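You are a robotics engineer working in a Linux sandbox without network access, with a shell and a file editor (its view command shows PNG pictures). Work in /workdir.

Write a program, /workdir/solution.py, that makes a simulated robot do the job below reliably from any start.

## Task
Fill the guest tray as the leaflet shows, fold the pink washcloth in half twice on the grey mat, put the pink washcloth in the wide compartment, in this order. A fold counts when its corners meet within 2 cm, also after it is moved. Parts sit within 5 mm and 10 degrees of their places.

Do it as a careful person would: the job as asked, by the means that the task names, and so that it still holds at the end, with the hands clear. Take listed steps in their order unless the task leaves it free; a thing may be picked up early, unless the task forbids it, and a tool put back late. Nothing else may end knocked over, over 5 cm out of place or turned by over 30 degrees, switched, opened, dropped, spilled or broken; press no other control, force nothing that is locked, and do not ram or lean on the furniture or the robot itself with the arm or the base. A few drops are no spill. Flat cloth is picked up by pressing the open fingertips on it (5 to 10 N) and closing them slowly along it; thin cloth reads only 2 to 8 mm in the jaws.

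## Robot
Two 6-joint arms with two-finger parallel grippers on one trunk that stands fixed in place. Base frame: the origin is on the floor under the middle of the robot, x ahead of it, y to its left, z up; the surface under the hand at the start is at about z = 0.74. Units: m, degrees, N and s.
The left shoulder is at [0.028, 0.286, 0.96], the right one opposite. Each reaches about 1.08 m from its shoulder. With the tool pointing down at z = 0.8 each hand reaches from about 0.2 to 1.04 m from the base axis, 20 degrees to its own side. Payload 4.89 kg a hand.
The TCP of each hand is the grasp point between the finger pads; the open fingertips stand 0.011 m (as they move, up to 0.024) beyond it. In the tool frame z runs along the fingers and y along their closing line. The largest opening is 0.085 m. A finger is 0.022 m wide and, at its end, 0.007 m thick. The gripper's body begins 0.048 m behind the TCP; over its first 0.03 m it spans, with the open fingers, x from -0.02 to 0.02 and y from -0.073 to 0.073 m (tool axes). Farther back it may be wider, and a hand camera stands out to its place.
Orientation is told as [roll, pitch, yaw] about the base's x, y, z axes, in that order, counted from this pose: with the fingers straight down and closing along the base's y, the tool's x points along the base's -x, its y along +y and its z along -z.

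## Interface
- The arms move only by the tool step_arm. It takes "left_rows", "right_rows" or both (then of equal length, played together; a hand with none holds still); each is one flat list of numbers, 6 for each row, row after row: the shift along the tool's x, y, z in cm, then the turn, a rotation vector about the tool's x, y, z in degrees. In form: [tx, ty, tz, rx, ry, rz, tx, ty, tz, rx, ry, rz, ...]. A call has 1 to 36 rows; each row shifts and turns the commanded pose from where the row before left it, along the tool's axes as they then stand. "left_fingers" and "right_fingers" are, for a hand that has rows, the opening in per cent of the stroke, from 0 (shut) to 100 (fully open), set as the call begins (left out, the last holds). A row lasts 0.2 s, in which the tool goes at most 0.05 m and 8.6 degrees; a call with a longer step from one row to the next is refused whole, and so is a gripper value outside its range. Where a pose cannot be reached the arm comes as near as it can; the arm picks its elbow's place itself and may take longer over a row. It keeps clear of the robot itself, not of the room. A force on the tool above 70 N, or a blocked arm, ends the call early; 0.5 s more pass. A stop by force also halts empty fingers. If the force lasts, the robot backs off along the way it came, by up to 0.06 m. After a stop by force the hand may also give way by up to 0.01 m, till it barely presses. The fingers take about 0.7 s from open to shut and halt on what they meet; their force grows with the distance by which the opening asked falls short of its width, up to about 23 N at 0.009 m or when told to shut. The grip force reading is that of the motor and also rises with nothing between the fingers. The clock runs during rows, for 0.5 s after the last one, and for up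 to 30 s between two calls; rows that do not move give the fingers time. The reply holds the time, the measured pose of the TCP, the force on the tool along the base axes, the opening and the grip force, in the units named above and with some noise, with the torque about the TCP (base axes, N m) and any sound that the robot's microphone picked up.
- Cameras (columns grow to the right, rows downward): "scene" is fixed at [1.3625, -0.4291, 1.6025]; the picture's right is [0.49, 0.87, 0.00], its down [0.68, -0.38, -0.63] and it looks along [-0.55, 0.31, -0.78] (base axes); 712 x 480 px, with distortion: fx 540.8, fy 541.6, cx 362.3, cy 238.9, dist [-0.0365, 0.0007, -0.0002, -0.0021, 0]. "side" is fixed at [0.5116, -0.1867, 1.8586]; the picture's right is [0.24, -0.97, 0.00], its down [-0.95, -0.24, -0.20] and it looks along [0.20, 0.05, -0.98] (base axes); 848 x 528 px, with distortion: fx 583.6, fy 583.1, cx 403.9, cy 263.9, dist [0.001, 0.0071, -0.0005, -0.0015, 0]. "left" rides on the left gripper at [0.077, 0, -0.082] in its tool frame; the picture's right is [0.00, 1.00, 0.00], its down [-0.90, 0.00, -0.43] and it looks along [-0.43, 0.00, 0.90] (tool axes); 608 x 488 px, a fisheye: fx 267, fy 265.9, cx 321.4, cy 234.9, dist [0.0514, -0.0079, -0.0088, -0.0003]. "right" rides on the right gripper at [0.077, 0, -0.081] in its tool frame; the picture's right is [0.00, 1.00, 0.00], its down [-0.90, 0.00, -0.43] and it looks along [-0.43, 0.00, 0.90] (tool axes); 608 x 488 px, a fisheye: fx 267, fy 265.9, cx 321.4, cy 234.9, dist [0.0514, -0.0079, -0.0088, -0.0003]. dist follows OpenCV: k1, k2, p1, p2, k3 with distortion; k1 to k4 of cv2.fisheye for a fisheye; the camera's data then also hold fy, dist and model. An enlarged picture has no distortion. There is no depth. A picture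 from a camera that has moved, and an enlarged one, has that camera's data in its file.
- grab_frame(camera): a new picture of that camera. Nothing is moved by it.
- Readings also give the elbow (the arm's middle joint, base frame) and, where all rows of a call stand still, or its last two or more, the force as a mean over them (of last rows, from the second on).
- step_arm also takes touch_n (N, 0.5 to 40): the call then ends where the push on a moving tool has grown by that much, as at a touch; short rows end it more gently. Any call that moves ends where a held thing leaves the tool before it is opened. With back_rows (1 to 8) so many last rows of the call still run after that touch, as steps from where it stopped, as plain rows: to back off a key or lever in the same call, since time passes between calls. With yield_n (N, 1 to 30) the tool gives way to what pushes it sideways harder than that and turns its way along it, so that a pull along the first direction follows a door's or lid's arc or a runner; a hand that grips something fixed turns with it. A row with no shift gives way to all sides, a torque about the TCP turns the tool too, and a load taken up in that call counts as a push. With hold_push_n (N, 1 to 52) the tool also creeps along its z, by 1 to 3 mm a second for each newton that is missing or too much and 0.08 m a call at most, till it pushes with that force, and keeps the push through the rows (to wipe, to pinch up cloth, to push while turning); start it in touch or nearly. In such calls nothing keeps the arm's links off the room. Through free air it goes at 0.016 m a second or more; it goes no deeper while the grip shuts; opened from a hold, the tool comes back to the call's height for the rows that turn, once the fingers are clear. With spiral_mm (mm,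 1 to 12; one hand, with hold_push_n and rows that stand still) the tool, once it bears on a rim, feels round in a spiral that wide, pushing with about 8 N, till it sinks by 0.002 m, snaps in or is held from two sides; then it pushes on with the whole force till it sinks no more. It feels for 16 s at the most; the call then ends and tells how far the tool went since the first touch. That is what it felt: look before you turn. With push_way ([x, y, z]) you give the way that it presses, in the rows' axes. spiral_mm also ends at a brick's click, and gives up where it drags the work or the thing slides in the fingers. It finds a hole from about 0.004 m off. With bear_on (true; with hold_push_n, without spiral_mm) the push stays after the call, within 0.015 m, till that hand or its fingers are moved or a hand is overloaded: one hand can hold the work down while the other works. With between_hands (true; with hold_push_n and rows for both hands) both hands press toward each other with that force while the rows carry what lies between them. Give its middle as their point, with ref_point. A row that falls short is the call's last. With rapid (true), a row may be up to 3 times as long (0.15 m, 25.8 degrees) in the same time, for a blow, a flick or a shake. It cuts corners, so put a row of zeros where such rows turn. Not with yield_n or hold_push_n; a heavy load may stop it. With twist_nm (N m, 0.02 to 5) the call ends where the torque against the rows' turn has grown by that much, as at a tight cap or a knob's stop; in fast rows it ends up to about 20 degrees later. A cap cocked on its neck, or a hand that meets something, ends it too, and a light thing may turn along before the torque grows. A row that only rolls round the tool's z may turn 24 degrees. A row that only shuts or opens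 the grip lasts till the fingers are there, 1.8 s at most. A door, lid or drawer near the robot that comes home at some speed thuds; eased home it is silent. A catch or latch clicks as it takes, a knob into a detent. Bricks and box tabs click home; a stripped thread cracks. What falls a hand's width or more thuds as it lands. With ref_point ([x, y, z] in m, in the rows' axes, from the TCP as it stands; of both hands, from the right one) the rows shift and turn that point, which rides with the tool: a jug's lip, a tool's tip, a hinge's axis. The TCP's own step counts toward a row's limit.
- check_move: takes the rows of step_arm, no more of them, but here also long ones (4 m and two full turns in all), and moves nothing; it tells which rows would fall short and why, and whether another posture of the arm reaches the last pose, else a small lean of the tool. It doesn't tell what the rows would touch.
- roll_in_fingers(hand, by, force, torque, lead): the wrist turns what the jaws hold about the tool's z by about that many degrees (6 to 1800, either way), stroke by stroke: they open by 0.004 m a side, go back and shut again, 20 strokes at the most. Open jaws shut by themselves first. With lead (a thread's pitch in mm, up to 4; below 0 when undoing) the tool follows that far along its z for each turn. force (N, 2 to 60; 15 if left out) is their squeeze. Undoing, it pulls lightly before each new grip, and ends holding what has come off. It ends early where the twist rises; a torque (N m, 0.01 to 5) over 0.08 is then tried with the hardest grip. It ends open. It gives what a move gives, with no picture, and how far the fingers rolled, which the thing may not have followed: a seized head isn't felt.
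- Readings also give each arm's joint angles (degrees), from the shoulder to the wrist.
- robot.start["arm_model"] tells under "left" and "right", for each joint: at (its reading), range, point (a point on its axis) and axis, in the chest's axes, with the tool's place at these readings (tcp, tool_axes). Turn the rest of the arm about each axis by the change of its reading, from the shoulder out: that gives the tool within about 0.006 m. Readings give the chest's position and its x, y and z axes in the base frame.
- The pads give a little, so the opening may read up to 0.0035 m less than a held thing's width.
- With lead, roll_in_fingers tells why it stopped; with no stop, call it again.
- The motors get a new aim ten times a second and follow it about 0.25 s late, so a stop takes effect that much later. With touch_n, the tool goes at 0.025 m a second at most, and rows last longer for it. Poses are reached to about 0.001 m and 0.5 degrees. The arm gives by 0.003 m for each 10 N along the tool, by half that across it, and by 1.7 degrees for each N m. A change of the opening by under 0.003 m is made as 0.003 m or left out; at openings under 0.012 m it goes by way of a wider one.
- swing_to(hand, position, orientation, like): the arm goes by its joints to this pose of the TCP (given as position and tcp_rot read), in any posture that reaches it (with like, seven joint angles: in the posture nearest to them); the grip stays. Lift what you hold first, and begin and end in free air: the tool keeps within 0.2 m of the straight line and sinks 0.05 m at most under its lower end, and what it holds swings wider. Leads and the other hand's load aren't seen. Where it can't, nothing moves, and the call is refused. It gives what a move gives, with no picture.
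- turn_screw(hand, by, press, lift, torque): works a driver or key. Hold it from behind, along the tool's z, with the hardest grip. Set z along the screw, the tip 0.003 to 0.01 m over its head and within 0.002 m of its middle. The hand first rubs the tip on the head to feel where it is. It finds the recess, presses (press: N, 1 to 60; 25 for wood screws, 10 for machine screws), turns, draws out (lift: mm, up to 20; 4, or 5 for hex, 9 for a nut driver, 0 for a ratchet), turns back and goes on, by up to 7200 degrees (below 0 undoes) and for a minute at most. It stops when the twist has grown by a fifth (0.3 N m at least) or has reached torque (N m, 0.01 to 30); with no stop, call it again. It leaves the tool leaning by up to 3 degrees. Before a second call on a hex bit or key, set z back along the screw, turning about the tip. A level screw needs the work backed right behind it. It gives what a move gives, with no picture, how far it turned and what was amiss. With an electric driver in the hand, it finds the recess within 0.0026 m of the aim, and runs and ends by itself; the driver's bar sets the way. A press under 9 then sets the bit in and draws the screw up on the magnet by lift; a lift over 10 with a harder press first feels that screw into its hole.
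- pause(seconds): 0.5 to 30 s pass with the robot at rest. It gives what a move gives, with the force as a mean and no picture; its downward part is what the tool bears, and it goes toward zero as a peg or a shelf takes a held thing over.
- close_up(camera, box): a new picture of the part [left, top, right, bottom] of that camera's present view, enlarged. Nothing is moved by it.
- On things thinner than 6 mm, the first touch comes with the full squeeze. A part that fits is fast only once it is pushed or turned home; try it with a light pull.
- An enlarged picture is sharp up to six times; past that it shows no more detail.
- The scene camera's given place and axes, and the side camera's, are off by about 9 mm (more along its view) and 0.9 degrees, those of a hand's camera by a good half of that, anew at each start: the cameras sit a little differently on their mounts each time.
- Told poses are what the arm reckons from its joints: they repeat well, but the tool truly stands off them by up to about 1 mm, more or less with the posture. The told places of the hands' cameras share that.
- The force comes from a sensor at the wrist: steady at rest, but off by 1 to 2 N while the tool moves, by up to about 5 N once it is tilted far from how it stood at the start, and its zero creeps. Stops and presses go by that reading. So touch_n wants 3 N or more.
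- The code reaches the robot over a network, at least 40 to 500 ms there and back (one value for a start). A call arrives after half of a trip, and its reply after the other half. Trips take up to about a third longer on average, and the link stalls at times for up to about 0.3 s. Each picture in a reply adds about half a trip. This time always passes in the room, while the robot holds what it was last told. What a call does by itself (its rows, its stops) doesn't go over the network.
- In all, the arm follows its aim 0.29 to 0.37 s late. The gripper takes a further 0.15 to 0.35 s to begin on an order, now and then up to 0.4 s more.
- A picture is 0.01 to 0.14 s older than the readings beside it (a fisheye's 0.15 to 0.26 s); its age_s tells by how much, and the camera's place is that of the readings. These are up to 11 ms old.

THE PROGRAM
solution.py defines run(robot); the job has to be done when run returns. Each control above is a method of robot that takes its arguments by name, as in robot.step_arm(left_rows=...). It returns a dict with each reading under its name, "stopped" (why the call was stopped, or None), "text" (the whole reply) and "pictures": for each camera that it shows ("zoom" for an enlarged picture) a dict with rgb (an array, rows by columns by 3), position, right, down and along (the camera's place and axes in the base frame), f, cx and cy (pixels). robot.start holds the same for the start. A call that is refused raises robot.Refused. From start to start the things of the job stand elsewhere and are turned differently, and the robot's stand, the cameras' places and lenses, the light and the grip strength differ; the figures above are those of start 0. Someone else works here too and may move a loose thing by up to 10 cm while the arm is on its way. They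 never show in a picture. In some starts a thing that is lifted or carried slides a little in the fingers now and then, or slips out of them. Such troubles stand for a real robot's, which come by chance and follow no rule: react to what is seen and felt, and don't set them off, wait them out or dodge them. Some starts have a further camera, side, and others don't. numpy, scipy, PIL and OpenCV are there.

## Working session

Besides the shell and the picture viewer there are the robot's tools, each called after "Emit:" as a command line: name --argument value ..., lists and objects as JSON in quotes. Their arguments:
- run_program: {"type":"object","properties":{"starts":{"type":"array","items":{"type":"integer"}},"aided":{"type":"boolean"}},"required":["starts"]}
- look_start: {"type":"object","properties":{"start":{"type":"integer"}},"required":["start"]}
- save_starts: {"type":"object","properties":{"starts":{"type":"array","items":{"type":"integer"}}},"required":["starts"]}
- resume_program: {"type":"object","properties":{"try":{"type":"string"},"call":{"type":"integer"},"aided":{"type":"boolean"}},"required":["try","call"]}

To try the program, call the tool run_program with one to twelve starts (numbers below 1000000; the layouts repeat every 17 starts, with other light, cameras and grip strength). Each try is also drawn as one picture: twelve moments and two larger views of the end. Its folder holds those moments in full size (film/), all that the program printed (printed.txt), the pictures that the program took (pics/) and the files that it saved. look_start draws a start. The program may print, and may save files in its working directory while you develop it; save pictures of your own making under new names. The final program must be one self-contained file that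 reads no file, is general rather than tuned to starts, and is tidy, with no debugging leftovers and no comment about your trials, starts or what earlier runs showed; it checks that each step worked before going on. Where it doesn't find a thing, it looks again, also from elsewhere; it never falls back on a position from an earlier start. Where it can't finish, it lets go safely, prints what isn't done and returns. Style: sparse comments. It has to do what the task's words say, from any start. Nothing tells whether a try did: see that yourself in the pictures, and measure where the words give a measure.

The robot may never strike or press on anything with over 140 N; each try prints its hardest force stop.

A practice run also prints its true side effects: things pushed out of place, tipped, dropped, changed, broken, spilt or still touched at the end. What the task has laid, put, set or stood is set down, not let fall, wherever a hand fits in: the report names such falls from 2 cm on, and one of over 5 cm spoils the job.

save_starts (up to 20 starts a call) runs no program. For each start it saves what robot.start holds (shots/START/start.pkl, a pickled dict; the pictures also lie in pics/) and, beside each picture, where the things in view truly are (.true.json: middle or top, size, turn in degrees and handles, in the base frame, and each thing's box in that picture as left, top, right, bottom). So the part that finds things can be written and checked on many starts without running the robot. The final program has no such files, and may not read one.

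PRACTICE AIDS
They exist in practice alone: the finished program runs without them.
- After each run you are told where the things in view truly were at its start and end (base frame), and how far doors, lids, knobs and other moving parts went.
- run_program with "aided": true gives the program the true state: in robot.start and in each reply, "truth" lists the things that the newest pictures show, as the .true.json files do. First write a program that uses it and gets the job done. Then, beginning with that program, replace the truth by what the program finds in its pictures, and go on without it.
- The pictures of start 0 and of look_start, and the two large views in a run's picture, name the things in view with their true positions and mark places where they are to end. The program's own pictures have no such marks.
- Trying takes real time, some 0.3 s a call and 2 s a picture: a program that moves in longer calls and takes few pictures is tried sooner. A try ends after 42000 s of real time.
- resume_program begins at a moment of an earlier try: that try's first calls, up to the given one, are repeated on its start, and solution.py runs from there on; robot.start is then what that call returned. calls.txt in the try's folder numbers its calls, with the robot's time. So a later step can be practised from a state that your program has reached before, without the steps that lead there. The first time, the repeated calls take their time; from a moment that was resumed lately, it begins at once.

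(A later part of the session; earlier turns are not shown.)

Emit:
run_program --starts '[96,97,98,99,100,101,102,103,104,105,106,108]' --aided true

```text
start 96: the program ran to its end; ended at 546 s after 269 calls; force stops 0; side effects: none; picture: runs/031_start96/film.png
truly, at the start (base frame, m): guest tray middle [0.905, -0.27, 0.754], turned -88.0 degrees; travel shampoo bottle middle [0.679, 0.103, 0.781], turned -65.0 degrees; travel conditioner bottle middle [0.65, 0.287, 0.781], turned -128.0 degrees; travel lotion bottle middle [0.745, -0.063, 0.781], turned -41.0 degrees; nail brush middle [0.717, -0.271, 0.754], turned -12.0 degrees; lip balm middle [0.81, 0.331, 0.768], turned 123.0 degrees; rinsing cup middle [0.671, -0.069, 0.778], turned -78.0 degrees; soap dish middle [0.703, -0.178, 0.751], turned 54.0 degrees; guest soap middle [0.701, -0.455, 0.751], turned 116.0 degrees; cup lid middle [0.693, -0.366, 0.753], turned 86.0 degrees; pink washcloth middle [0.892, 0.155, 0.746], its own corners [[0.752, 0.285, 0.746], [0.76, 0.025, 0.746], [1.023, 0.03, 0.746], [1.014, 0.289, 0.746]], 100% lying open; grey mat top [0.885, 0.145, 0.743], turned -90.0 degrees; wide compartment top [0.903, -0.194, 0.746], turned -88.0 degrees
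truly, at the end (base frame, m): guest tray middle [0.905, -0.27, 0.754], turned -88.0 degrees; travel shampoo bottle middle [0.977, -0.32, 0.787], turned -124.0 degrees; travel conditioner bottle middle [0.977, -0.368, 0.787], turned 146.0 degrees; travel lotion bottle middle [0.979, -0.417, 0.787], turned -70.0 degrees; nail brush middle [0.925, -0.349, 0.76], turned -88.0 degrees; lip balm middle [0.928, -0.419, 0.774], turned 65.0 degrees; rinsing cup middle [0.856, -0.334, 0.784], turned -107.0 degrees; soap dish middle [0.858, -0.409, 0.757], turned 92.0 degrees; guest soap middle [0.857, -0.409, 0.769], turned 92.0 degrees; cup lid middle [0.855, -0.334, 0.828], turned 88.0 degrees; pink washcloth middle [0.88, -0.191, 0.758], its own corners [[0.819, -0.26, 0.761], [0.82, -0.256, 0.755], [0.826, -0.256, 0.749], [0.838, -0.26, 0.769]], 28% lying open; grey mat top [0.885, 0.145, 0.743], turned -90.0 degrees; wide compartment top [0.903, -0.194, 0.746], turned -88.0 degrees; leaflet middle [1.153, -0.18, 0.873], turned -93.0 degrees
[52] t124 dish spiral -0.001 
Stopped: the washcloth does not lie as it should. Not done: put it in the wide compartment.
real 1654 s, calls 269

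start 97: the program ran to its end; ended at 595 s after 256 calls; force stops 0; side effects: none; picture: runs/031_start97/film.png
truly, at the start (base frame, m): guest tray middle [0.904, -0.24, 0.754], turned 87.0 degrees; travel shampoo bottle middle [0.729, 0.015, 0.781], turned 75.0 degrees; travel conditioner bottle middle [0.713, 0.155, 0.781], turned -139.0 degrees; travel lotion bottle middle [0.691, 0.259, 0.781], turned 101.0 degrees; nail brush middle [0.739, -0.349, 0.754], turned -94.0 degrees; lip balm middle [0.747, 0.061, 0.768], turned 113.0 degrees; rinsing cup middle [0.713, -0.072, 0.778], turned -101.0 degrees; soap dish middle [0.712, -0.166, 0.751], turned -95.0 degrees; guest soap middle [0.709, -0.245, 0.751], turned -101.0 degrees; cup lid middle [0.821, -0.528, 0.753], turned -152.0 degrees; pink washcloth middle [0.937, 0.144, 0.746], its own corners [[0.796, 0.273, 0.746], [0.806, 0.013, 0.746], [1.069, 0.019, 0.746], [1.059, 0.279, 0.746]], 100% lying open; grey mat top [0.935, 0.145, 0.743], turned -90.0 degrees; wide compartment top [0.9, -0.315, 0.746], turned 87.0 degrees
truly, at the end (base frame, m): guest tray middle [0.904, -0.24, 0.754], turned 87.0 degrees; travel shampoo bottle middle [0.836, -0.183, 0.787], turned 102.0 degrees; travel conditioner bottle middle [0.84, -0.134, 0.787], turned -112.0 degrees; travel lotion bottle middle [0.842, -0.087, 0.787], turned 69.0 degrees; nail brush middle [0.89, -0.16, 0.76], turned -93.0 degrees; lip balm middle [0.894, -0.088, 0.774], turned 95.0 degrees; rinsing cup middle [0.959, -0.18, 0.784], turned -105.0 degrees; soap dish middle [0.963, -0.105, 0.757], turned -93.0 degrees; guest soap middle [0.962, -0.105, 0.769], turned -93.0 degrees; cup lid middle [0.959, -0.179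, 0.828], turned -125.0 degrees; pink washcloth middle [0.884, -0.314, 0.761], its own corners [[0.804, -0.356, 0.753], [0.808, -0.352, 0.749], [0.821, -0.356, 0.749], [0.811, -0.361, 0.766]], 27% lying open; grey mat top [0.935, 0.145, 0.743], turned -90.0 degrees; wide compartment top [0.9, -0.315, 0.746], turned 87.0 degrees; leaflet middle [1.185, -0.246, 0.873], turned -84.0 degrees
[24] t77 brush at -0.313 err 38.3 85.2  0.2 yaw 3.4 lean 0.0/0 z 0.74
Looking again: the nail brush is not between the fingers
[27] t87 brush review 0.087 err -0.7  0.5 -0.0 yaw 0.3 lean 0.0/0 z 0.74
real 1881 s, calls 256

start 98: the program ran to its end; ended at 526 s after 254 calls; force stops 0; side effects: none; picture: runs/031_start98/film.png
truly, at the start (base frame, m): guest tray middle [0.879, -0.186, 0.754], turned 86.0 degrees; travel shampoo bottle middle [0.655, 0.028, 0.781], turned -21.0 degrees; travel conditioner bottle middle [0.677, 0.214, 0.781], turned 115.0 degrees; travel lotion bottle middle [0.685, 0.121, 0.781], turned -25.0 degrees; nail brush middle [0.688, -0.291, 0.754], turned -2.0 degrees; lip balm middle [0.601, 0.148, 0.768], turned -22.0 degrees; rinsing cup middle [0.686, 0.33, 0.778], turned 170.0 degrees; soap dish middle [0.692, -0.073, 0.751], turned 90.0 degrees; guest soap middle [0.657, -0.192, 0.751], turned -116.0 degrees; cup lid middle [0.701, -0.394, 0.753], turned 170.0 degrees; pink washcloth middle [0.887, 0.194, 0.746], its own corners [[0.746, 0.323, 0.746], [0.756, 0.063, 0.746], [1.019, 0.069, 0.746], [1.009, 0.329, 0.746]], 100% lying open; grey mat top [0.885, 0.195, 0.743], turned -90.0 degrees; wide compartment top [0.874, -0.262, 0.746], turned 86.0 degrees
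truly, at the end (base frame, m): guest tray middle [0.879, -0.186, 0.754], turned 86.0 degrees; travel shampoo bottle middle [0.812, -0.129, 0.787], turned 7.0 degrees; travel conditioner bottle middle [0.815, -0.081, 0.787], turned 141.0 degrees; travel lotion bottle middle [0.819, -0.033, 0.787], turned -43.0 degrees; nail brush middle [0.866, -0.106, 0.76], turned 87.0 degrees; lip balm middle [0.871, -0.035, 0.774], turned -41.0 degrees; rinsing cup middle [0.936, -0.127, 0.784], turned 136.0 degrees; soap dish middle [0.94, -0.051, 0.757], turned 86.0 degrees; guest soap middle [0.939, -0.052, 0.769], turned -94.0 degrees; cup lid middle [0.935, -0.126, 0.828], turned -163.0 degrees; pink washcloth middle [0.855, -0.26, 0.759], its own corners [[0.783, -0.312, 0.758], [0.782, -0.311, 0.752], [0.791, -0.318, 0.749], [0.794, -0.316, 0.77]], 28% lying open; grey mat top [0.885, 0.195, 0.743], turned -90.0 degrees; wide compartment top [0.874, -0.262, 0.746], turned 86.0 degrees; leaflet middle [1.159, -0.183, 0.873], turned -83.0 degrees
[34] t93 brush spiral 0.000 
real 1662 s, calls 254

start 99: the program ran to its end; ended at 578 s after 273 calls; force stops 0; side effects: none; picture: runs/031_start99/film.png
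truly, at the start (base frame, m): guest tray middle [0.883, -0.198, 0.754], turned -85.0 degrees; travel shampoo bottle middle [0.625, 0.207, 0.781], turned -14.0 degrees; travel conditioner bottle middle [0.815, 0.039, 0.781], turned 41.0 degrees; travel lotion bottle middle [0.638, 0.427, 0.781], turned 180.0 degrees; nail brush middle [0.682, -0.226, 0.754], turned -130.0 degrees; lip balm middle [0.69, 0.267, 0.768], turned 26.0 degrees; rinsing cup middle [0.7, 0.03, 0.778], turned -173.0 degrees; soap dish middle [0.665, -0.045, 0.751], turned -87.0 degrees; guest soap middle [0.695, -0.136, 0.751], turned 71.0 degrees; cup lid middle [0.701, -0.394, 0.753], turned 31.0 degrees; pink washcloth middle [0.899, 0.26, 0.746], its own corners [[0.757, 0.387, 0.746], [0.769, 0.128, 0.746], [1.032, 0.137, 0.746], [1.019, 0.396, 0.746]], 100% lying open; grey mat top [0.885, 0.245, 0.743], turned -90.0 degrees; wide compartment top [0.877, -0.123, 0.746], turned -85.0 degrees
truly, at the end (base frame, m): guest tray middle [0.883, -0.198, 0.754], turned -85.0 degrees; travel shampoo bottle middle [0.957, -0.246, 0.787], turned -69.0 degrees; travel conditioner bottle middle [0.962, -0.293, 0.787], turned -30.0 degrees; travel lotion bottle middle [0.966, -0.34, 0.787], turned 109.0 degrees; nail brush middle [0.908, -0.275, 0.76], turned -86.0 degrees; lip balm middle [0.914, -0.348, 0.774], turned -14.0 degrees; rinsing cup middle [0.837, -0.266, 0.784], turned 161.0 degrees; soap dish middle [0.844, -0.34, 0.757], turned -85.0 degrees; guest soap middle [0.842, -0.34, 0.769], turned 95.0 degrees; cup lid middle [0.837, -0.266, 0.828], turned 50.0 degrees; pink washcloth middle [0.863, -0.121, 0.758], its own corners [[0.8, -0.184, 0.758], [0.8, -0.186, 0.751], [0.813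, -0.189, 0.749], [0.811, -0.188, 0.768]], 28% lying open; grey mat top [0.885, 0.245, 0.743], turned -90.0 degrees; wide compartment top [0.877, -0.123, 0.746], turned -85.0 degrees; leaflet middle [1.163, -0.099, 0.873], turned -95.0 degrees
[24] t71 brush at -0.324 err 33.1 89.2 -0.1 yaw -6.0 lean 0.0/0 z 0.74
Looking again: the nail brush is not between the fingers
[27] t76 brush review 0.091 err -0.4 -0.0 -0.1 yaw -0.6 lean 0.0/0 z 0.74
real 1675 s, calls 273

start 100: the program ran to its end; ended at 658 s after 293 calls; force stops 0; side effects: none; picture: runs/031_start100/film.png
truly, at the start (base frame, m): guest tray middle [0.92, -0.279, 0.754], turned 72.0 degrees; travel shampoo bottle middle [0.729, 0.423, 0.781], turned 114.0 degrees; travel conditioner bottle middle [0.676, 0.025, 0.781], turned -174.0 degrees; travel lotion bottle middle [0.695, 0.109, 0.781], turned -60.0 degrees; nail brush middle [0.673, -0.188, 0.754], turned 99.0 degrees; lip balm middle [0.743, 0.283, 0.768], turned -9.0 degrees; rinsing cup middle [0.668, -0.06, 0.778], turned 173.0 degrees; soap dish middle [0.869, 0.019, 0.751], turned -14.0 degrees; guest soap middle [0.742, 0.01, 0.751], turned 92.0 degrees; cup lid middle [0.708, -0.374, 0.753], turned 121.0 degrees; pink washcloth middle [0.947, 0.233, 0.746], its own corners [[0.804, 0.359, 0.746], [0.819, 0.1, 0.746], [1.081, 0.111, 0.746], [1.066, 0.371, 0.746]], 100% lying open; grey mat top [0.935, 0.245, 0.743], turned -90.0 degrees; wide compartment top [0.897, -0.352, 0.746], turned 72.0 degrees
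truly, at the end (base frame, m): guest tray middle [0.92, -0.279, 0.754], turned 72.0 degrees; travel shampoo bottle middle [0.87, -0.207, 0.787], turned 98.0 degrees; travel conditioner bottle middle [0.884, -0.162, 0.787], turned -163.0 degrees; travel lotion bottle middle [0.899, -0.115, 0.787], turned -78.0 degrees; nail brush middle [0.927, -0.198, 0.76], turned 72.0 degrees; lip balm middle [0.949, -0.13, 0.774], turned -27.0 degrees; rinsing cup middle [0.989, -0.235, 0.784], turned 171.0 degrees; soap dish middle [1.012, -0.163, 0.757], turned -108.0 degrees; guest soap middle [1.011, -0.163, 0.769], turned -107.0 degrees; cup lid middle [0.99, -0.234, 0.828], turned 133.0 degrees; pink washcloth middle [0.878, -0.337, 0.758], its own corners [[0.803, -0.385, 0.759], [0.802, -0.381, 0.753], [0.812, -0.389, 0.749], [0.81, -0.392, 0.771]], 28% lying open; grey mat top [0.935, 0.245, 0.743], turned -90.0 degrees; wide compartment top [0.897, -0.351, 0.746], turned 72.0 degrees; leaflet middle [1.196, -0.145, 0.873], turned -91.0 degrees
[34] t97 brush spiral 0.000 
[97] t229 cup examined 1.311 err -0.6  0.0 -1.0 lean 0.1/0 z 0.74
real 2062 s, calls 293

start 101: the program ran to its end; ended at 511 s after 244 calls; force stops 0; side effects: none; picture: runs/031_start101/film.png
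truly, at the start (base frame, m): guest tray middle [0.897, -0.133, 0.754], turned -91.0 degrees; travel shampoo bottle middle [0.631, 0.213, 0.781], turned -97.0 degrees; travel conditioner bottle middle [0.687, 0.212, 0.781], turned -25.0 degrees; travel lotion bottle middle [0.675, 0.309, 0.781], turned -89.0 degrees; nail brush middle [0.677, -0.397, 0.754], turned 62.0 degrees; lip balm middle [0.646, 0.058, 0.768], turned -3.0 degrees; rinsing cup middle [0.705, 0.027, 0.778], turned -10.0 degrees; soap dish middle [0.655, -0.074, 0.751], turned 172.0 degrees; guest soap middle [0.729, -0.164, 0.751], turned -103.0 degrees; cup lid middle [0.665, -0.263, 0.753], turned -76.0 degrees; pink washcloth middle [0.894, 0.236, 0.746], its own corners [[0.754, 0.365, 0.746], [0.762, 0.106, 0.746], [1.025, 0.111, 0.746], [1.016, 0.371, 0.746]], 100% lying open; grey mat top [0.885, 0.245, 0.743], turned -90.0 degrees; wide compartment top [0.898, -0.057, 0.746], turned -91.0 degrees
truly, at the end (base frame, m): guest tray middle [0.896, -0.133, 0.754], turned -91.0 degrees; travel shampoo bottle middle [0.965, -0.187, 0.787], turned -53.0 degrees; travel conditioner bottle middle [0.964, -0.235, 0.787], turned -101.0 degrees; travel lotion bottle middle [0.963, -0.283, 0.787], turned -135.0 degrees; nail brush middle [0.913, -0.212, 0.76], turned 89.0 degrees; lip balm middle [0.911, -0.284, 0.774], turned -22.0 degrees; rinsing cup middle [0.843, -0.195, 0.784], turned -27.0 degrees; soap dish middle [0.841, -0.269, 0.757], turned 89.0 degrees; guest soap middle [0.842, -0.269, 0.769], turned -91.0 degrees; cup lid middle [0.843, -0.194, 0.828], turned -77.0 degrees; pink washcloth middle [0.877, -0.052, 0.758], its own corners [[0.81, -0.113, 0.759], [0.81, -0.112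, 0.753], [0.817, -0.106, 0.749], [0.823, -0.116, 0.769]], 27% lying open; grey mat top [0.885, 0.245, 0.743], turned -90.0 degrees; wide compartment top [0.898, -0.057, 0.746], turned -91.0 degrees; leaflet middle [1.18, -0.003, 0.873], turned -89.0 degrees
[88] t190 balm spiral -0.000 
[120] t247 tray moved 0.957 err  0.3 -1.1  0.0 yaw -0.3 lean 0.0/0 z 0.74
real 1574 s, calls 244

start 102: the program ran to its end; ended at 556 s after 258 calls; force stops 0; side effects: none; picture: runs/031_start102/film.png
truly, at the start (base frame, m): guest tray middle [0.858, -0.238, 0.754], turned -85.0 degrees; travel shampoo bottle middle [0.651, -0.009, 0.781], turned -52.0 degrees; travel conditioner bottle middle [0.677, 0.077, 0.781], turned -32.0 degrees; travel lotion bottle middle [0.656, 0.23, 0.781], turned 52.0 degrees; nail brush middle [0.667, -0.343, 0.754], turned 1.0 degrees; lip balm middle [0.647, 0.177, 0.768], turned 144.0 degrees; rinsing cup middle [0.676, -0.083, 0.778], turned -66.0 degrees; soap dish middle [0.657, -0.162, 0.751], turned -89.0 degrees; guest soap middle [0.679, -0.251, 0.751], turned -96.0 degrees; cup lid middle [0.762, -0.518, 0.753], turned -50.0 degrees; pink washcloth middle [0.881, 0.135, 0.746], its own corners [[0.737, 0.261, 0.746], [0.753, 0.001, 0.746], [1.015, 0.013, 0.746], [1.0, 0.273, 0.746]], 100% lying open; grey mat top [0.885, 0.145, 0.743], turned -90.0 degrees; wide compartment top [0.852, -0.162, 0.746], turned -85.0 degrees
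truly, at the end (base frame, m): guest tray middle [0.858, -0.238, 0.754], turned -85.0 degrees; travel shampoo bottle middle [0.932, -0.286, 0.787], turned -123.0 degrees; travel conditioner bottle middle [0.936, -0.334, 0.787], turned -117.0 degrees; travel lotion bottle middle [0.94, -0.38, 0.787], turned -3.0 degrees; nail brush middle [0.882, -0.316, 0.76], turned -85.0 degrees; lip balm middle [0.888, -0.387, 0.774], turned 103.0 degrees; rinsing cup middle [0.812, -0.304, 0.784], turned -91.0 degrees; soap dish middle [0.817, -0.38, 0.757], turned -85.0 degrees; guest soap middle [0.817, -0.379, 0.769], turned -85.0 degrees; cup lid middle [0.812, -0.305, 0.828], turned -30.0 degrees; pink washcloth middle [0.834, -0.16, 0.761], its own corners [[0.769, -0.223, 0.758], [0.771, -0.219, 0.753], [0.777, -0.217, 0.749], [0.784, -0.227, 0.769]], 26% lying open; grey mat top [0.885, 0.145, 0.743], turned -90.0 degrees; wide compartment top [0.852, -0.162, 0.746], turned -85.0 degrees; leaflet middle [1.159, -0.202, 0.873], turned -89.0 degrees
real 1671 s, calls 258

start 103: the program ran to its end; ended at 513 s after 250 calls; force stops 0; side effects: none; picture: runs/031_start103/film.png
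truly, at the start (base frame, m): guest tray middle [0.908, -0.192, 0.754], turned -92.0 degrees; travel shampoo bottle middle [0.661, 0.272, 0.781], turned -86.0 degrees; travel conditioner bottle middle [0.644, 0.076, 0.781], turned 113.0 degrees; travel lotion bottle middle [0.686, 0.171, 0.781], turned -52.0 degrees; nail brush middle [0.707, -0.242, 0.754], turned -16.0 degrees; lip balm middle [0.663, 0.226, 0.768], turned -136.0 degrees; rinsing cup middle [0.658, -0.021, 0.778], turned 76.0 degrees; soap dish middle [0.722, -0.116, 0.751], turned -113.0 degrees; guest soap middle [0.727, -0.327, 0.751], turned 83.0 degrees; cup lid middle [0.776, -0.47, 0.753], turned -48.0 degrees; pink washcloth middle [0.891, 0.183, 0.746], its own corners [[0.756, 0.316, 0.746], [0.756, 0.057, 0.746], [1.019, 0.054, 0.746], [1.018, 0.314, 0.746]], 100% lying open; grey mat top [0.885, 0.195, 0.743], turned -90.0 degrees; wide compartment top [0.911, -0.116, 0.746], turned -92.0 degrees
truly, at the end (base frame, m): guest tray middle [0.908, -0.192, 0.754], turned -92.0 degrees; travel shampoo bottle middle [0.976, -0.248, 0.787], turned -44.0 degrees; travel conditioner bottle middle [0.975, -0.295, 0.787], turned 35.0 degrees; travel lotion bottle middle [0.973, -0.343, 0.787], turned -83.0 degrees; nail brush middle [0.924, -0.271, 0.76], turned -92.0 degrees; lip balm middle [0.921, -0.343, 0.774], turned 161.0 degrees; rinsing cup middle [0.855, -0.252, 0.784], turned 59.0 degrees; soap dish middle [0.853, -0.328, 0.757], turned -92.0 degrees; guest soap middle [0.851, -0.327, 0.769], turned 88.0 degrees; cup lid middle [0.854, -0.253, 0.828], turned -35.0 degrees; pink washcloth middle [0.888, -0.108, 0.758], its own corners [[0.821, -0.173, 0.759], [0.817, -0.166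, 0.751], [0.83, -0.164, 0.749], [0.831, -0.169, 0.768]], 28% lying open; grey mat top [0.885, 0.195, 0.743], turned -90.0 degrees; wide compartment top [0.911, -0.116, 0.746], turned -92.0 degrees; leaflet middle [1.146, -0.136, 0.873], turned -90.0 degrees
[60] t136 soap at -0.453 err -8.2 -84.3  0.2 yaw 4.3 lean 0.0/0 z 0.74
Looking again: the guest soap is not between the fingers
[63] t140 soap review 0.083 err  0.8  0.3 -0.0 yaw -0.5 lean 0.0/0 z 0.74
real 1572 s, calls 250

start 104: the program ran to its end; ended at 550 s after 248 calls; force stops 0; side effects: none; picture: runs/031_start104/film.png
truly, at the start (base frame, m): guest tray middle [0.912, -0.295, 0.754], turned -91.0 degrees; travel shampoo bottle middle [0.699, 0.065, 0.781], turned 146.0 degrees; travel conditioner bottle middle [0.733, -0.054, 0.781], turned -156.0 degrees; travel lotion bottle middle [0.725, 0.156, 0.781], turned -86.0 degrees; nail brush middle [0.744, -0.363, 0.754], turned 8.0 degrees; lip balm middle [0.713, 0.219, 0.768], turned 100.0 degrees; rinsing cup middle [0.743, -0.118, 0.778], turned -89.0 degrees; soap dish middle [0.708, -0.212, 0.751], turned -17.0 degrees; guest soap middle [0.733, -0.295, 0.751], turned -93.0 degrees; cup lid middle [0.743, -0.487, 0.753], turned 163.0 degrees; pink washcloth middle [0.943, 0.105, 0.746], its own corners [[0.803, 0.234, 0.746], [0.811, -0.025, 0.746], [1.074, -0.02, 0.746], [1.065, 0.24, 0.746]], 100% lying open; grey mat top [0.935, 0.095, 0.743], turned -90.0 degrees; wide compartment top [0.913, -0.219, 0.746], turned -91.0 degrees
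truly, at the end (base frame, m): guest tray middle [0.911, -0.297, 0.754], turned -91.0 degrees; travel shampoo bottle middle [0.981, -0.351, 0.787], turned 100.0 degrees; travel conditioner bottle middle [0.98, -0.399, 0.787], turned 143.0 degrees; travel lotion bottle middle [0.978, -0.448, 0.787], turned -133.0 degrees; nail brush middle [0.928, -0.376, 0.76], turned 89.0 degrees; lip balm middle [0.927, -0.448, 0.774], turned 39.0 degrees; rinsing cup middle [0.859, -0.359, 0.784], turned -150.0 degrees; soap dish middle [0.857, -0.434, 0.757], turned -91.0 degrees; guest soap middle [0.857, -0.434, 0.769], turned -91.0 degrees; cup lid middle [0.859, -0.358, 0.828], turned 176.0 degrees; pink washcloth middle [0.9, -0.217, 0.758], its own corners [[0.834, -0.276, 0.76], [0.831, -0.277, 0.752], [0.841, -0.276, 0.749], [0.846, -0.28, 0.77]], 28% lying open; grey mat top [0.935, 0.095, 0.743], turned -90.0 degrees; wide compartment top [0.913, -0.221, 0.746], turned -91.0 degrees; leaflet middle [1.219, -0.253, 0.873], turned -94.0 degrees
[88] t204 balm spiral 0.000 
[176] t386 tray moved 0.992 err  1.0 -0.6 -1.0 yaw -0.1 lean 0.0/0 z 0.74
real 1635 s, calls 248

start 105: the program ran to its end; ended at 572 s after 262 calls; force stops 0; side effects: none; picture: runs/031_start105/film.png
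truly, at the start (base frame, m): guest tray middle [0.887, -0.214, 0.754], turned -85.0 degrees; travel shampoo bottle middle [0.684, 0.388, 0.781], turned -66.0 degrees; travel conditioner bottle middle [0.645, 0.064, 0.781], turned 146.0 degrees; travel lotion bottle middle [0.67, 0.205, 0.781], turned 159.0 degrees; nail brush middle [0.677, -0.27, 0.754], turned -8.0 degrees; lip balm middle [0.736, -0.003, 0.768], turned -51.0 degrees; rinsing cup middle [0.655, -0.021, 0.778], turned 2.0 degrees; soap dish middle [0.704, -0.108, 0.751], turned 167.0 degrees; guest soap middle [0.671, -0.199, 0.751], turned -67.0 degrees; cup lid middle [0.682, -0.395, 0.753], turned 88.0 degrees; pink washcloth middle [0.887, 0.194, 0.746], its own corners [[0.746, 0.323, 0.746], [0.756, 0.063, 0.746], [1.019, 0.069, 0.746], [1.009, 0.329, 0.746]], 100% lying open; grey mat top [0.885, 0.195, 0.743], turned -90.0 degrees; wide compartment top [0.88, -0.139, 0.746], turned -85.0 degrees
truly, at the end (base frame, m): guest tray middle [0.887, -0.214, 0.754], turned -85.0 degrees; travel shampoo bottle middle [0.961, -0.261, 0.787], turned -166.0 degrees; travel conditioner bottle middle [0.965, -0.308, 0.787], turned 105.0 degrees; travel lotion bottle middle [0.97, -0.358, 0.787], turned 120.0 degrees; nail brush middle [0.912, -0.292, 0.76], turned -85.0 degrees; lip balm middle [0.917, -0.364, 0.774], turned -76.0 degrees; rinsing cup middle [0.841, -0.282, 0.784], turned -23.0 degrees; soap dish middle [0.847, -0.356, 0.757], turned -85.0 degrees; guest soap middle [0.846, -0.356, 0.769], turned -85.0 degrees; cup lid middle [0.841, -0.281, 0.828], turned 108.0 degrees; pink washcloth middle [0.862, -0.142, 0.759], its own corners [[0.799, -0.2, 0.758], [0.8, -0.206, 0.753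], [0.809, -0.209, 0.749], [0.81, -0.204, 0.769]], 27% lying open; grey mat top [0.885, 0.195, 0.743], turned -90.0 degrees; wide compartment top [0.88, -0.139, 0.746], turned -85.0 degrees; leaflet middle [1.17, -0.11, 0.873], turned -90.0 degrees
[148] t320 condi examined 1.356 err  0.5 -0.7 -0.4 lean 0.1/0 z 0.74
real 1657 s, calls 262

start 106: the program ran to its end; ended at 612 s after 275 calls; force stops 0; side effects: none; picture: runs/031_start106/film.png
truly, at the start (base frame, m): guest tray middle [0.892, -0.193, 0.754], turned -84.0 degrees; travel shampoo bottle middle [0.683, 0.064, 0.781], turned 1.0 degrees; travel conditioner bottle middle [0.68, 0.149, 0.781], turned 140.0 degrees; travel lotion bottle middle [0.668, 0.269, 0.781], turned -164.0 degrees; nail brush middle [0.699, -0.29, 0.754], turned -118.0 degrees; lip balm middle [0.637, 0.079, 0.768], turned -68.0 degrees; rinsing cup middle [0.659, -0.028, 0.778], turned -34.0 degrees; soap dish middle [0.672, -0.115, 0.751], turned -90.0 degrees; guest soap middle [0.668, -0.187, 0.751], turned 108.0 degrees; cup lid middle [0.723, -0.455, 0.753], turned 52.0 degrees; pink washcloth middle [0.887, 0.194, 0.746], its own corners [[0.746, 0.323, 0.746], [0.756, 0.063, 0.746], [1.019, 0.069, 0.746], [1.009, 0.329, 0.746]], 100% lying open; grey mat top [0.885, 0.195, 0.743], turned -90.0 degrees; wide compartment top [0.885, -0.117, 0.746], turned -84.0 degrees
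truly, at the end (base frame, m): guest tray middle [0.892, -0.193, 0.754], turned -84.0 degrees; travel shampoo bottle middle [0.967, -0.239, 0.787], turned -53.0 degrees; travel conditioner bottle middle [0.972, -0.287, 0.787], turned 86.0 degrees; travel lotion bottle middle [0.977, -0.333, 0.787], turned 158.0 degrees; nail brush middle [0.919, -0.269, 0.76], turned -84.0 degrees; lip balm middle [0.926, -0.341, 0.774], turned -90.0 degrees; rinsing cup middle [0.847, -0.26, 0.784], turned -46.0 degrees; soap dish middle [0.854, -0.335, 0.757], turned 95.0 degrees; guest soap middle [0.854, -0.335, 0.769], turned 95.0 degrees; cup lid middle [0.847, -0.261, 0.828], turned 73.0 degrees; pink washcloth middle [0.862, -0.118, 0.758], its own corners [[0.804, -0.186, 0.759], [0.802, -0.185, 0.752], [0.812, -0.185, 0.749], [0.814, -0.183, 0.77]], 27% lying open; grey mat top [0.885, 0.195, 0.743], turned -90.0 degrees; wide compartment top [0.885, -0.117, 0.746], turned -84.0 degrees; leaflet middle [1.163, -0.118, 0.873], turned -85.0 degrees
   [153] stopped: stopped in row 4 (right hand): the held thing left the tool; the commanded pose is now the measured one
Looking again: stopped in row 4 (right hand): the held thing left the tool; the commanded pose is now the measured one
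real 1787 s, calls 275

start 108: the program ran to its end; ended at 491 s after 241 calls; force stops 0; side effects: none; picture: runs/031_start108/film.png
truly, at the start (base frame, m): guest tray middle [0.903, -0.168, 0.754], turned -89.0 degrees; travel shampoo bottle middle [0.635, 0.109, 0.781], turned 11.0 degrees; travel conditioner bottle middle [0.649, 0.305, 0.781], turned 51.0 degrees; travel lotion bottle middle [0.628, 0.188, 0.781], turned 84.0 degrees; nail brush middle [0.734, -0.388, 0.754], turned 104.0 degrees; lip balm middle [0.699, 0.299, 0.768], turned 80.0 degrees; rinsing cup middle [0.616, -0.003, 0.778], turned -45.0 degrees; soap dish middle [0.73, -0.058, 0.751], turned -68.0 degrees; guest soap middle [0.651, -0.206, 0.751], turned -17.0 degrees; cup lid middle [0.742, -0.25, 0.753], turned 84.0 degrees; pink washcloth middle [0.887, 0.194, 0.746], its own corners [[0.746, 0.323, 0.746], [0.756, 0.063, 0.746], [1.019, 0.069, 0.746], [1.009, 0.329, 0.746]], 100% lying open; grey mat top [0.885, 0.195, 0.743], turned -90.0 degrees; wide compartment top [0.902, -0.092, 0.746], turned -89.0 degrees
truly, at the end (base frame, m): guest tray middle [0.903, -0.168, 0.754], turned -89.0 degrees; travel shampoo bottle middle [0.975, -0.221, 0.787], turned -33.0 degrees; travel conditioner bottle middle [0.975, -0.268, 0.787], turned -38.0 degrees; travel lotion bottle middle [0.976, -0.317, 0.787], turned 54.0 degrees; nail brush middle [0.922, -0.247, 0.76], turned 91.0 degrees; lip balm middle [0.924, -0.319, 0.774], turned 50.0 degrees; rinsing cup middle [0.852, -0.232, 0.784], turned -59.0 degrees; soap dish middle [0.853, -0.307, 0.757], turned -89.0 degrees; guest soap middle [0.853, -0.307, 0.769], turned -89.0 degrees; cup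 lid middle [0.853, -0.232, 0.828], turned 85.0 degrees; pink washcloth middle [0.885, -0.092, 0.758], its own corners [[0.818, -0.151, 0.758], [0.816, -0.153, 0.752], [0.827, -0.149, 0.749], [0.826, -0.148, 0.769]], 27% lying open; grey mat top [0.885, 0.195, 0.743], turned -90.0 degrees; wide compartment top [0.902, -0.092, 0.746], turned -89.0 degrees; leaflet middle [1.146, -0.162, 0.873], turned -93.0 degrees
real 1510 s, calls 241
```

```bash
cd /workdir && python3 cl.py 031; tail -8 runs/031_start96/notes.txt | cut -c1-220; for d in runs/031_*; do echo $d $(grep sides $d/notes.txt | tail -1); done
```

```text
031_start100 f1 s4/8 x-4/1 |  o3,1,-10 l-1,-1,-5 =13 |  o3,3,-8 l0,0,-4 =11 |  o3,3,-8 l-1,-1,-4 =11 |  o3,3,-7 l0,0,-3 =10 |  o3,3,-6 l0,0,-3 =9 |  o5,6,-3 l0,0,-3 =9 | END z6 w14.7 o12,10,1 l-5,-1,3 =13
031_start101 f1 s6/7 x1/3 |  o5,8,0 l3,1,-3 =8 | END z6 w14.0 o7,7,-6 l6,7,9 =13
031_start102 f1 s4/7 x-4/0 |  o4,9,-1 l-1,1,1 =10 | END z17 w13.3 o6,8,-6 l2,6,11 =15
031_start103 f1 s7/9 x-2/7 |  o10,9,4 l1,5,-3 =10 | END z16 w17.9 o13,9,-1 l3,10,5 =14
031_start104 f1 s5/8 x1/2 |  o5,5,-5 l4,2,1 =10 |  o7,10,1 l3,2,0 =10 | END z16 w13.7 o10,7,-5 l1,0,4 =15
031_start105 f1 s7/10 x-4/2 |  o6,10,2 l-2,-6,-7 =11 | END z17 w12.0 o9,9,-1 l-4,-10,-5 =13
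031_start106 f1 s6/8 x-3/4 |  o6,8,1 l-1,1,-5 =9 | END z16 w18.4 o10,8,-2 l-1,0,-2 =12
031_start108 f1 s5/8 x3/5 |  o5,8,2 l6,4,-3 =9 | END z23 w11.2 o11,9,1 l4,2,-1 =11
031_start96 f1 s6/8 x-1/4 |  o6,16,7 l1,2,-4 =16 |  o6,11,-3 l1,1,-4 =14 | END z12 w12.3 o6,7,-12 l-1,3,4 =19
031_start97 f1 s7/10 x-3/2 |  o10,10,1 l-1,1,0 =10 |  o10,12,5 l0,2,1 =12 | END z14 w12.1 o13,17,10 l-3,1,6 =17
031_start98 f1 s6/8 x-8/2 |  o5,5,-4 l-5,-3,-4 =9 |  o5,11,2 l-5,-3,-3 =11 |  o5,8,-2 l-5,-4,-4 =10 | END z19 w11.6 o10,9,-3 l-6,-5,-2 =13
031_start99 f1 s8/10 x-3/1 |  o9,9,1 l-2,-4,-4 =9 |  o11,15,7 l-2,-5,-5 =15 | END z16 w12.4 o13,13,2 l-4,-6,-1 =14
[261] t531 open (-85 -60 26) (-83 -55 21) (-78 -59 9) (-65 -63 34) top 43 SPREAD 20 r(-52 -13 36) w57.6 F[1, 0, 0]
[262] t533 away (-85 -63 21) (-84 -59 15) (-78 -60 9) (-66 -64 29) top 36 SPREAD 19 r(-53 -13 126) w57.6 F[1, 0, 0]
[264] t538 glance (-85 -63 21) (-84 -59 15) (-78 -60 9) (-66 -64 29) top 36 SPREAD 19 est (-80 93) (-85 -64) (39 -86) (30 93)
   sides [110, 180, 126, 157]
[266] t541 glance (-85 -63 21) (-84 -59 15) (-78 -60 9) (-66 -64 29) top 36 SPREAD 19 est (-89 91) (-66 -92) (55 -61) (34 93)
   sides [123, 156, 125, 184]
[268] t544 glance (-85 -63 21) (-84 -59 15) (-78 -60 9) (-66 -64 29) top 36 SPREAD 19 est (-84 96) (-86 -67) (56 -66) (25 97)
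   sides [109, 166, 142, 163]
runs/031_start100 sides [134, 137, 141, 140]
runs/031_start101 sides [134, 140, 135, 137]
runs/031_start102 sides [126, 141, 139, 139]
runs/031_start103 sides [132, 138, 140, 135]
runs/031_start104 sides [132, 140, 137, 136]
runs/031_start105 sides [136, 140, 137, 129]
runs/031_start106 sides [138, 140, 137, 134]
runs/031_start108 sides [131, 140, 138, 134]
runs/031_start96 sides [109, 166, 142, 163]
runs/031_start97 sides [126, 142, 140, 135]
runs/031_start98 sides [137, 140, 138, 134]
runs/031_start99 sides [130, 144, 139, 158]
```

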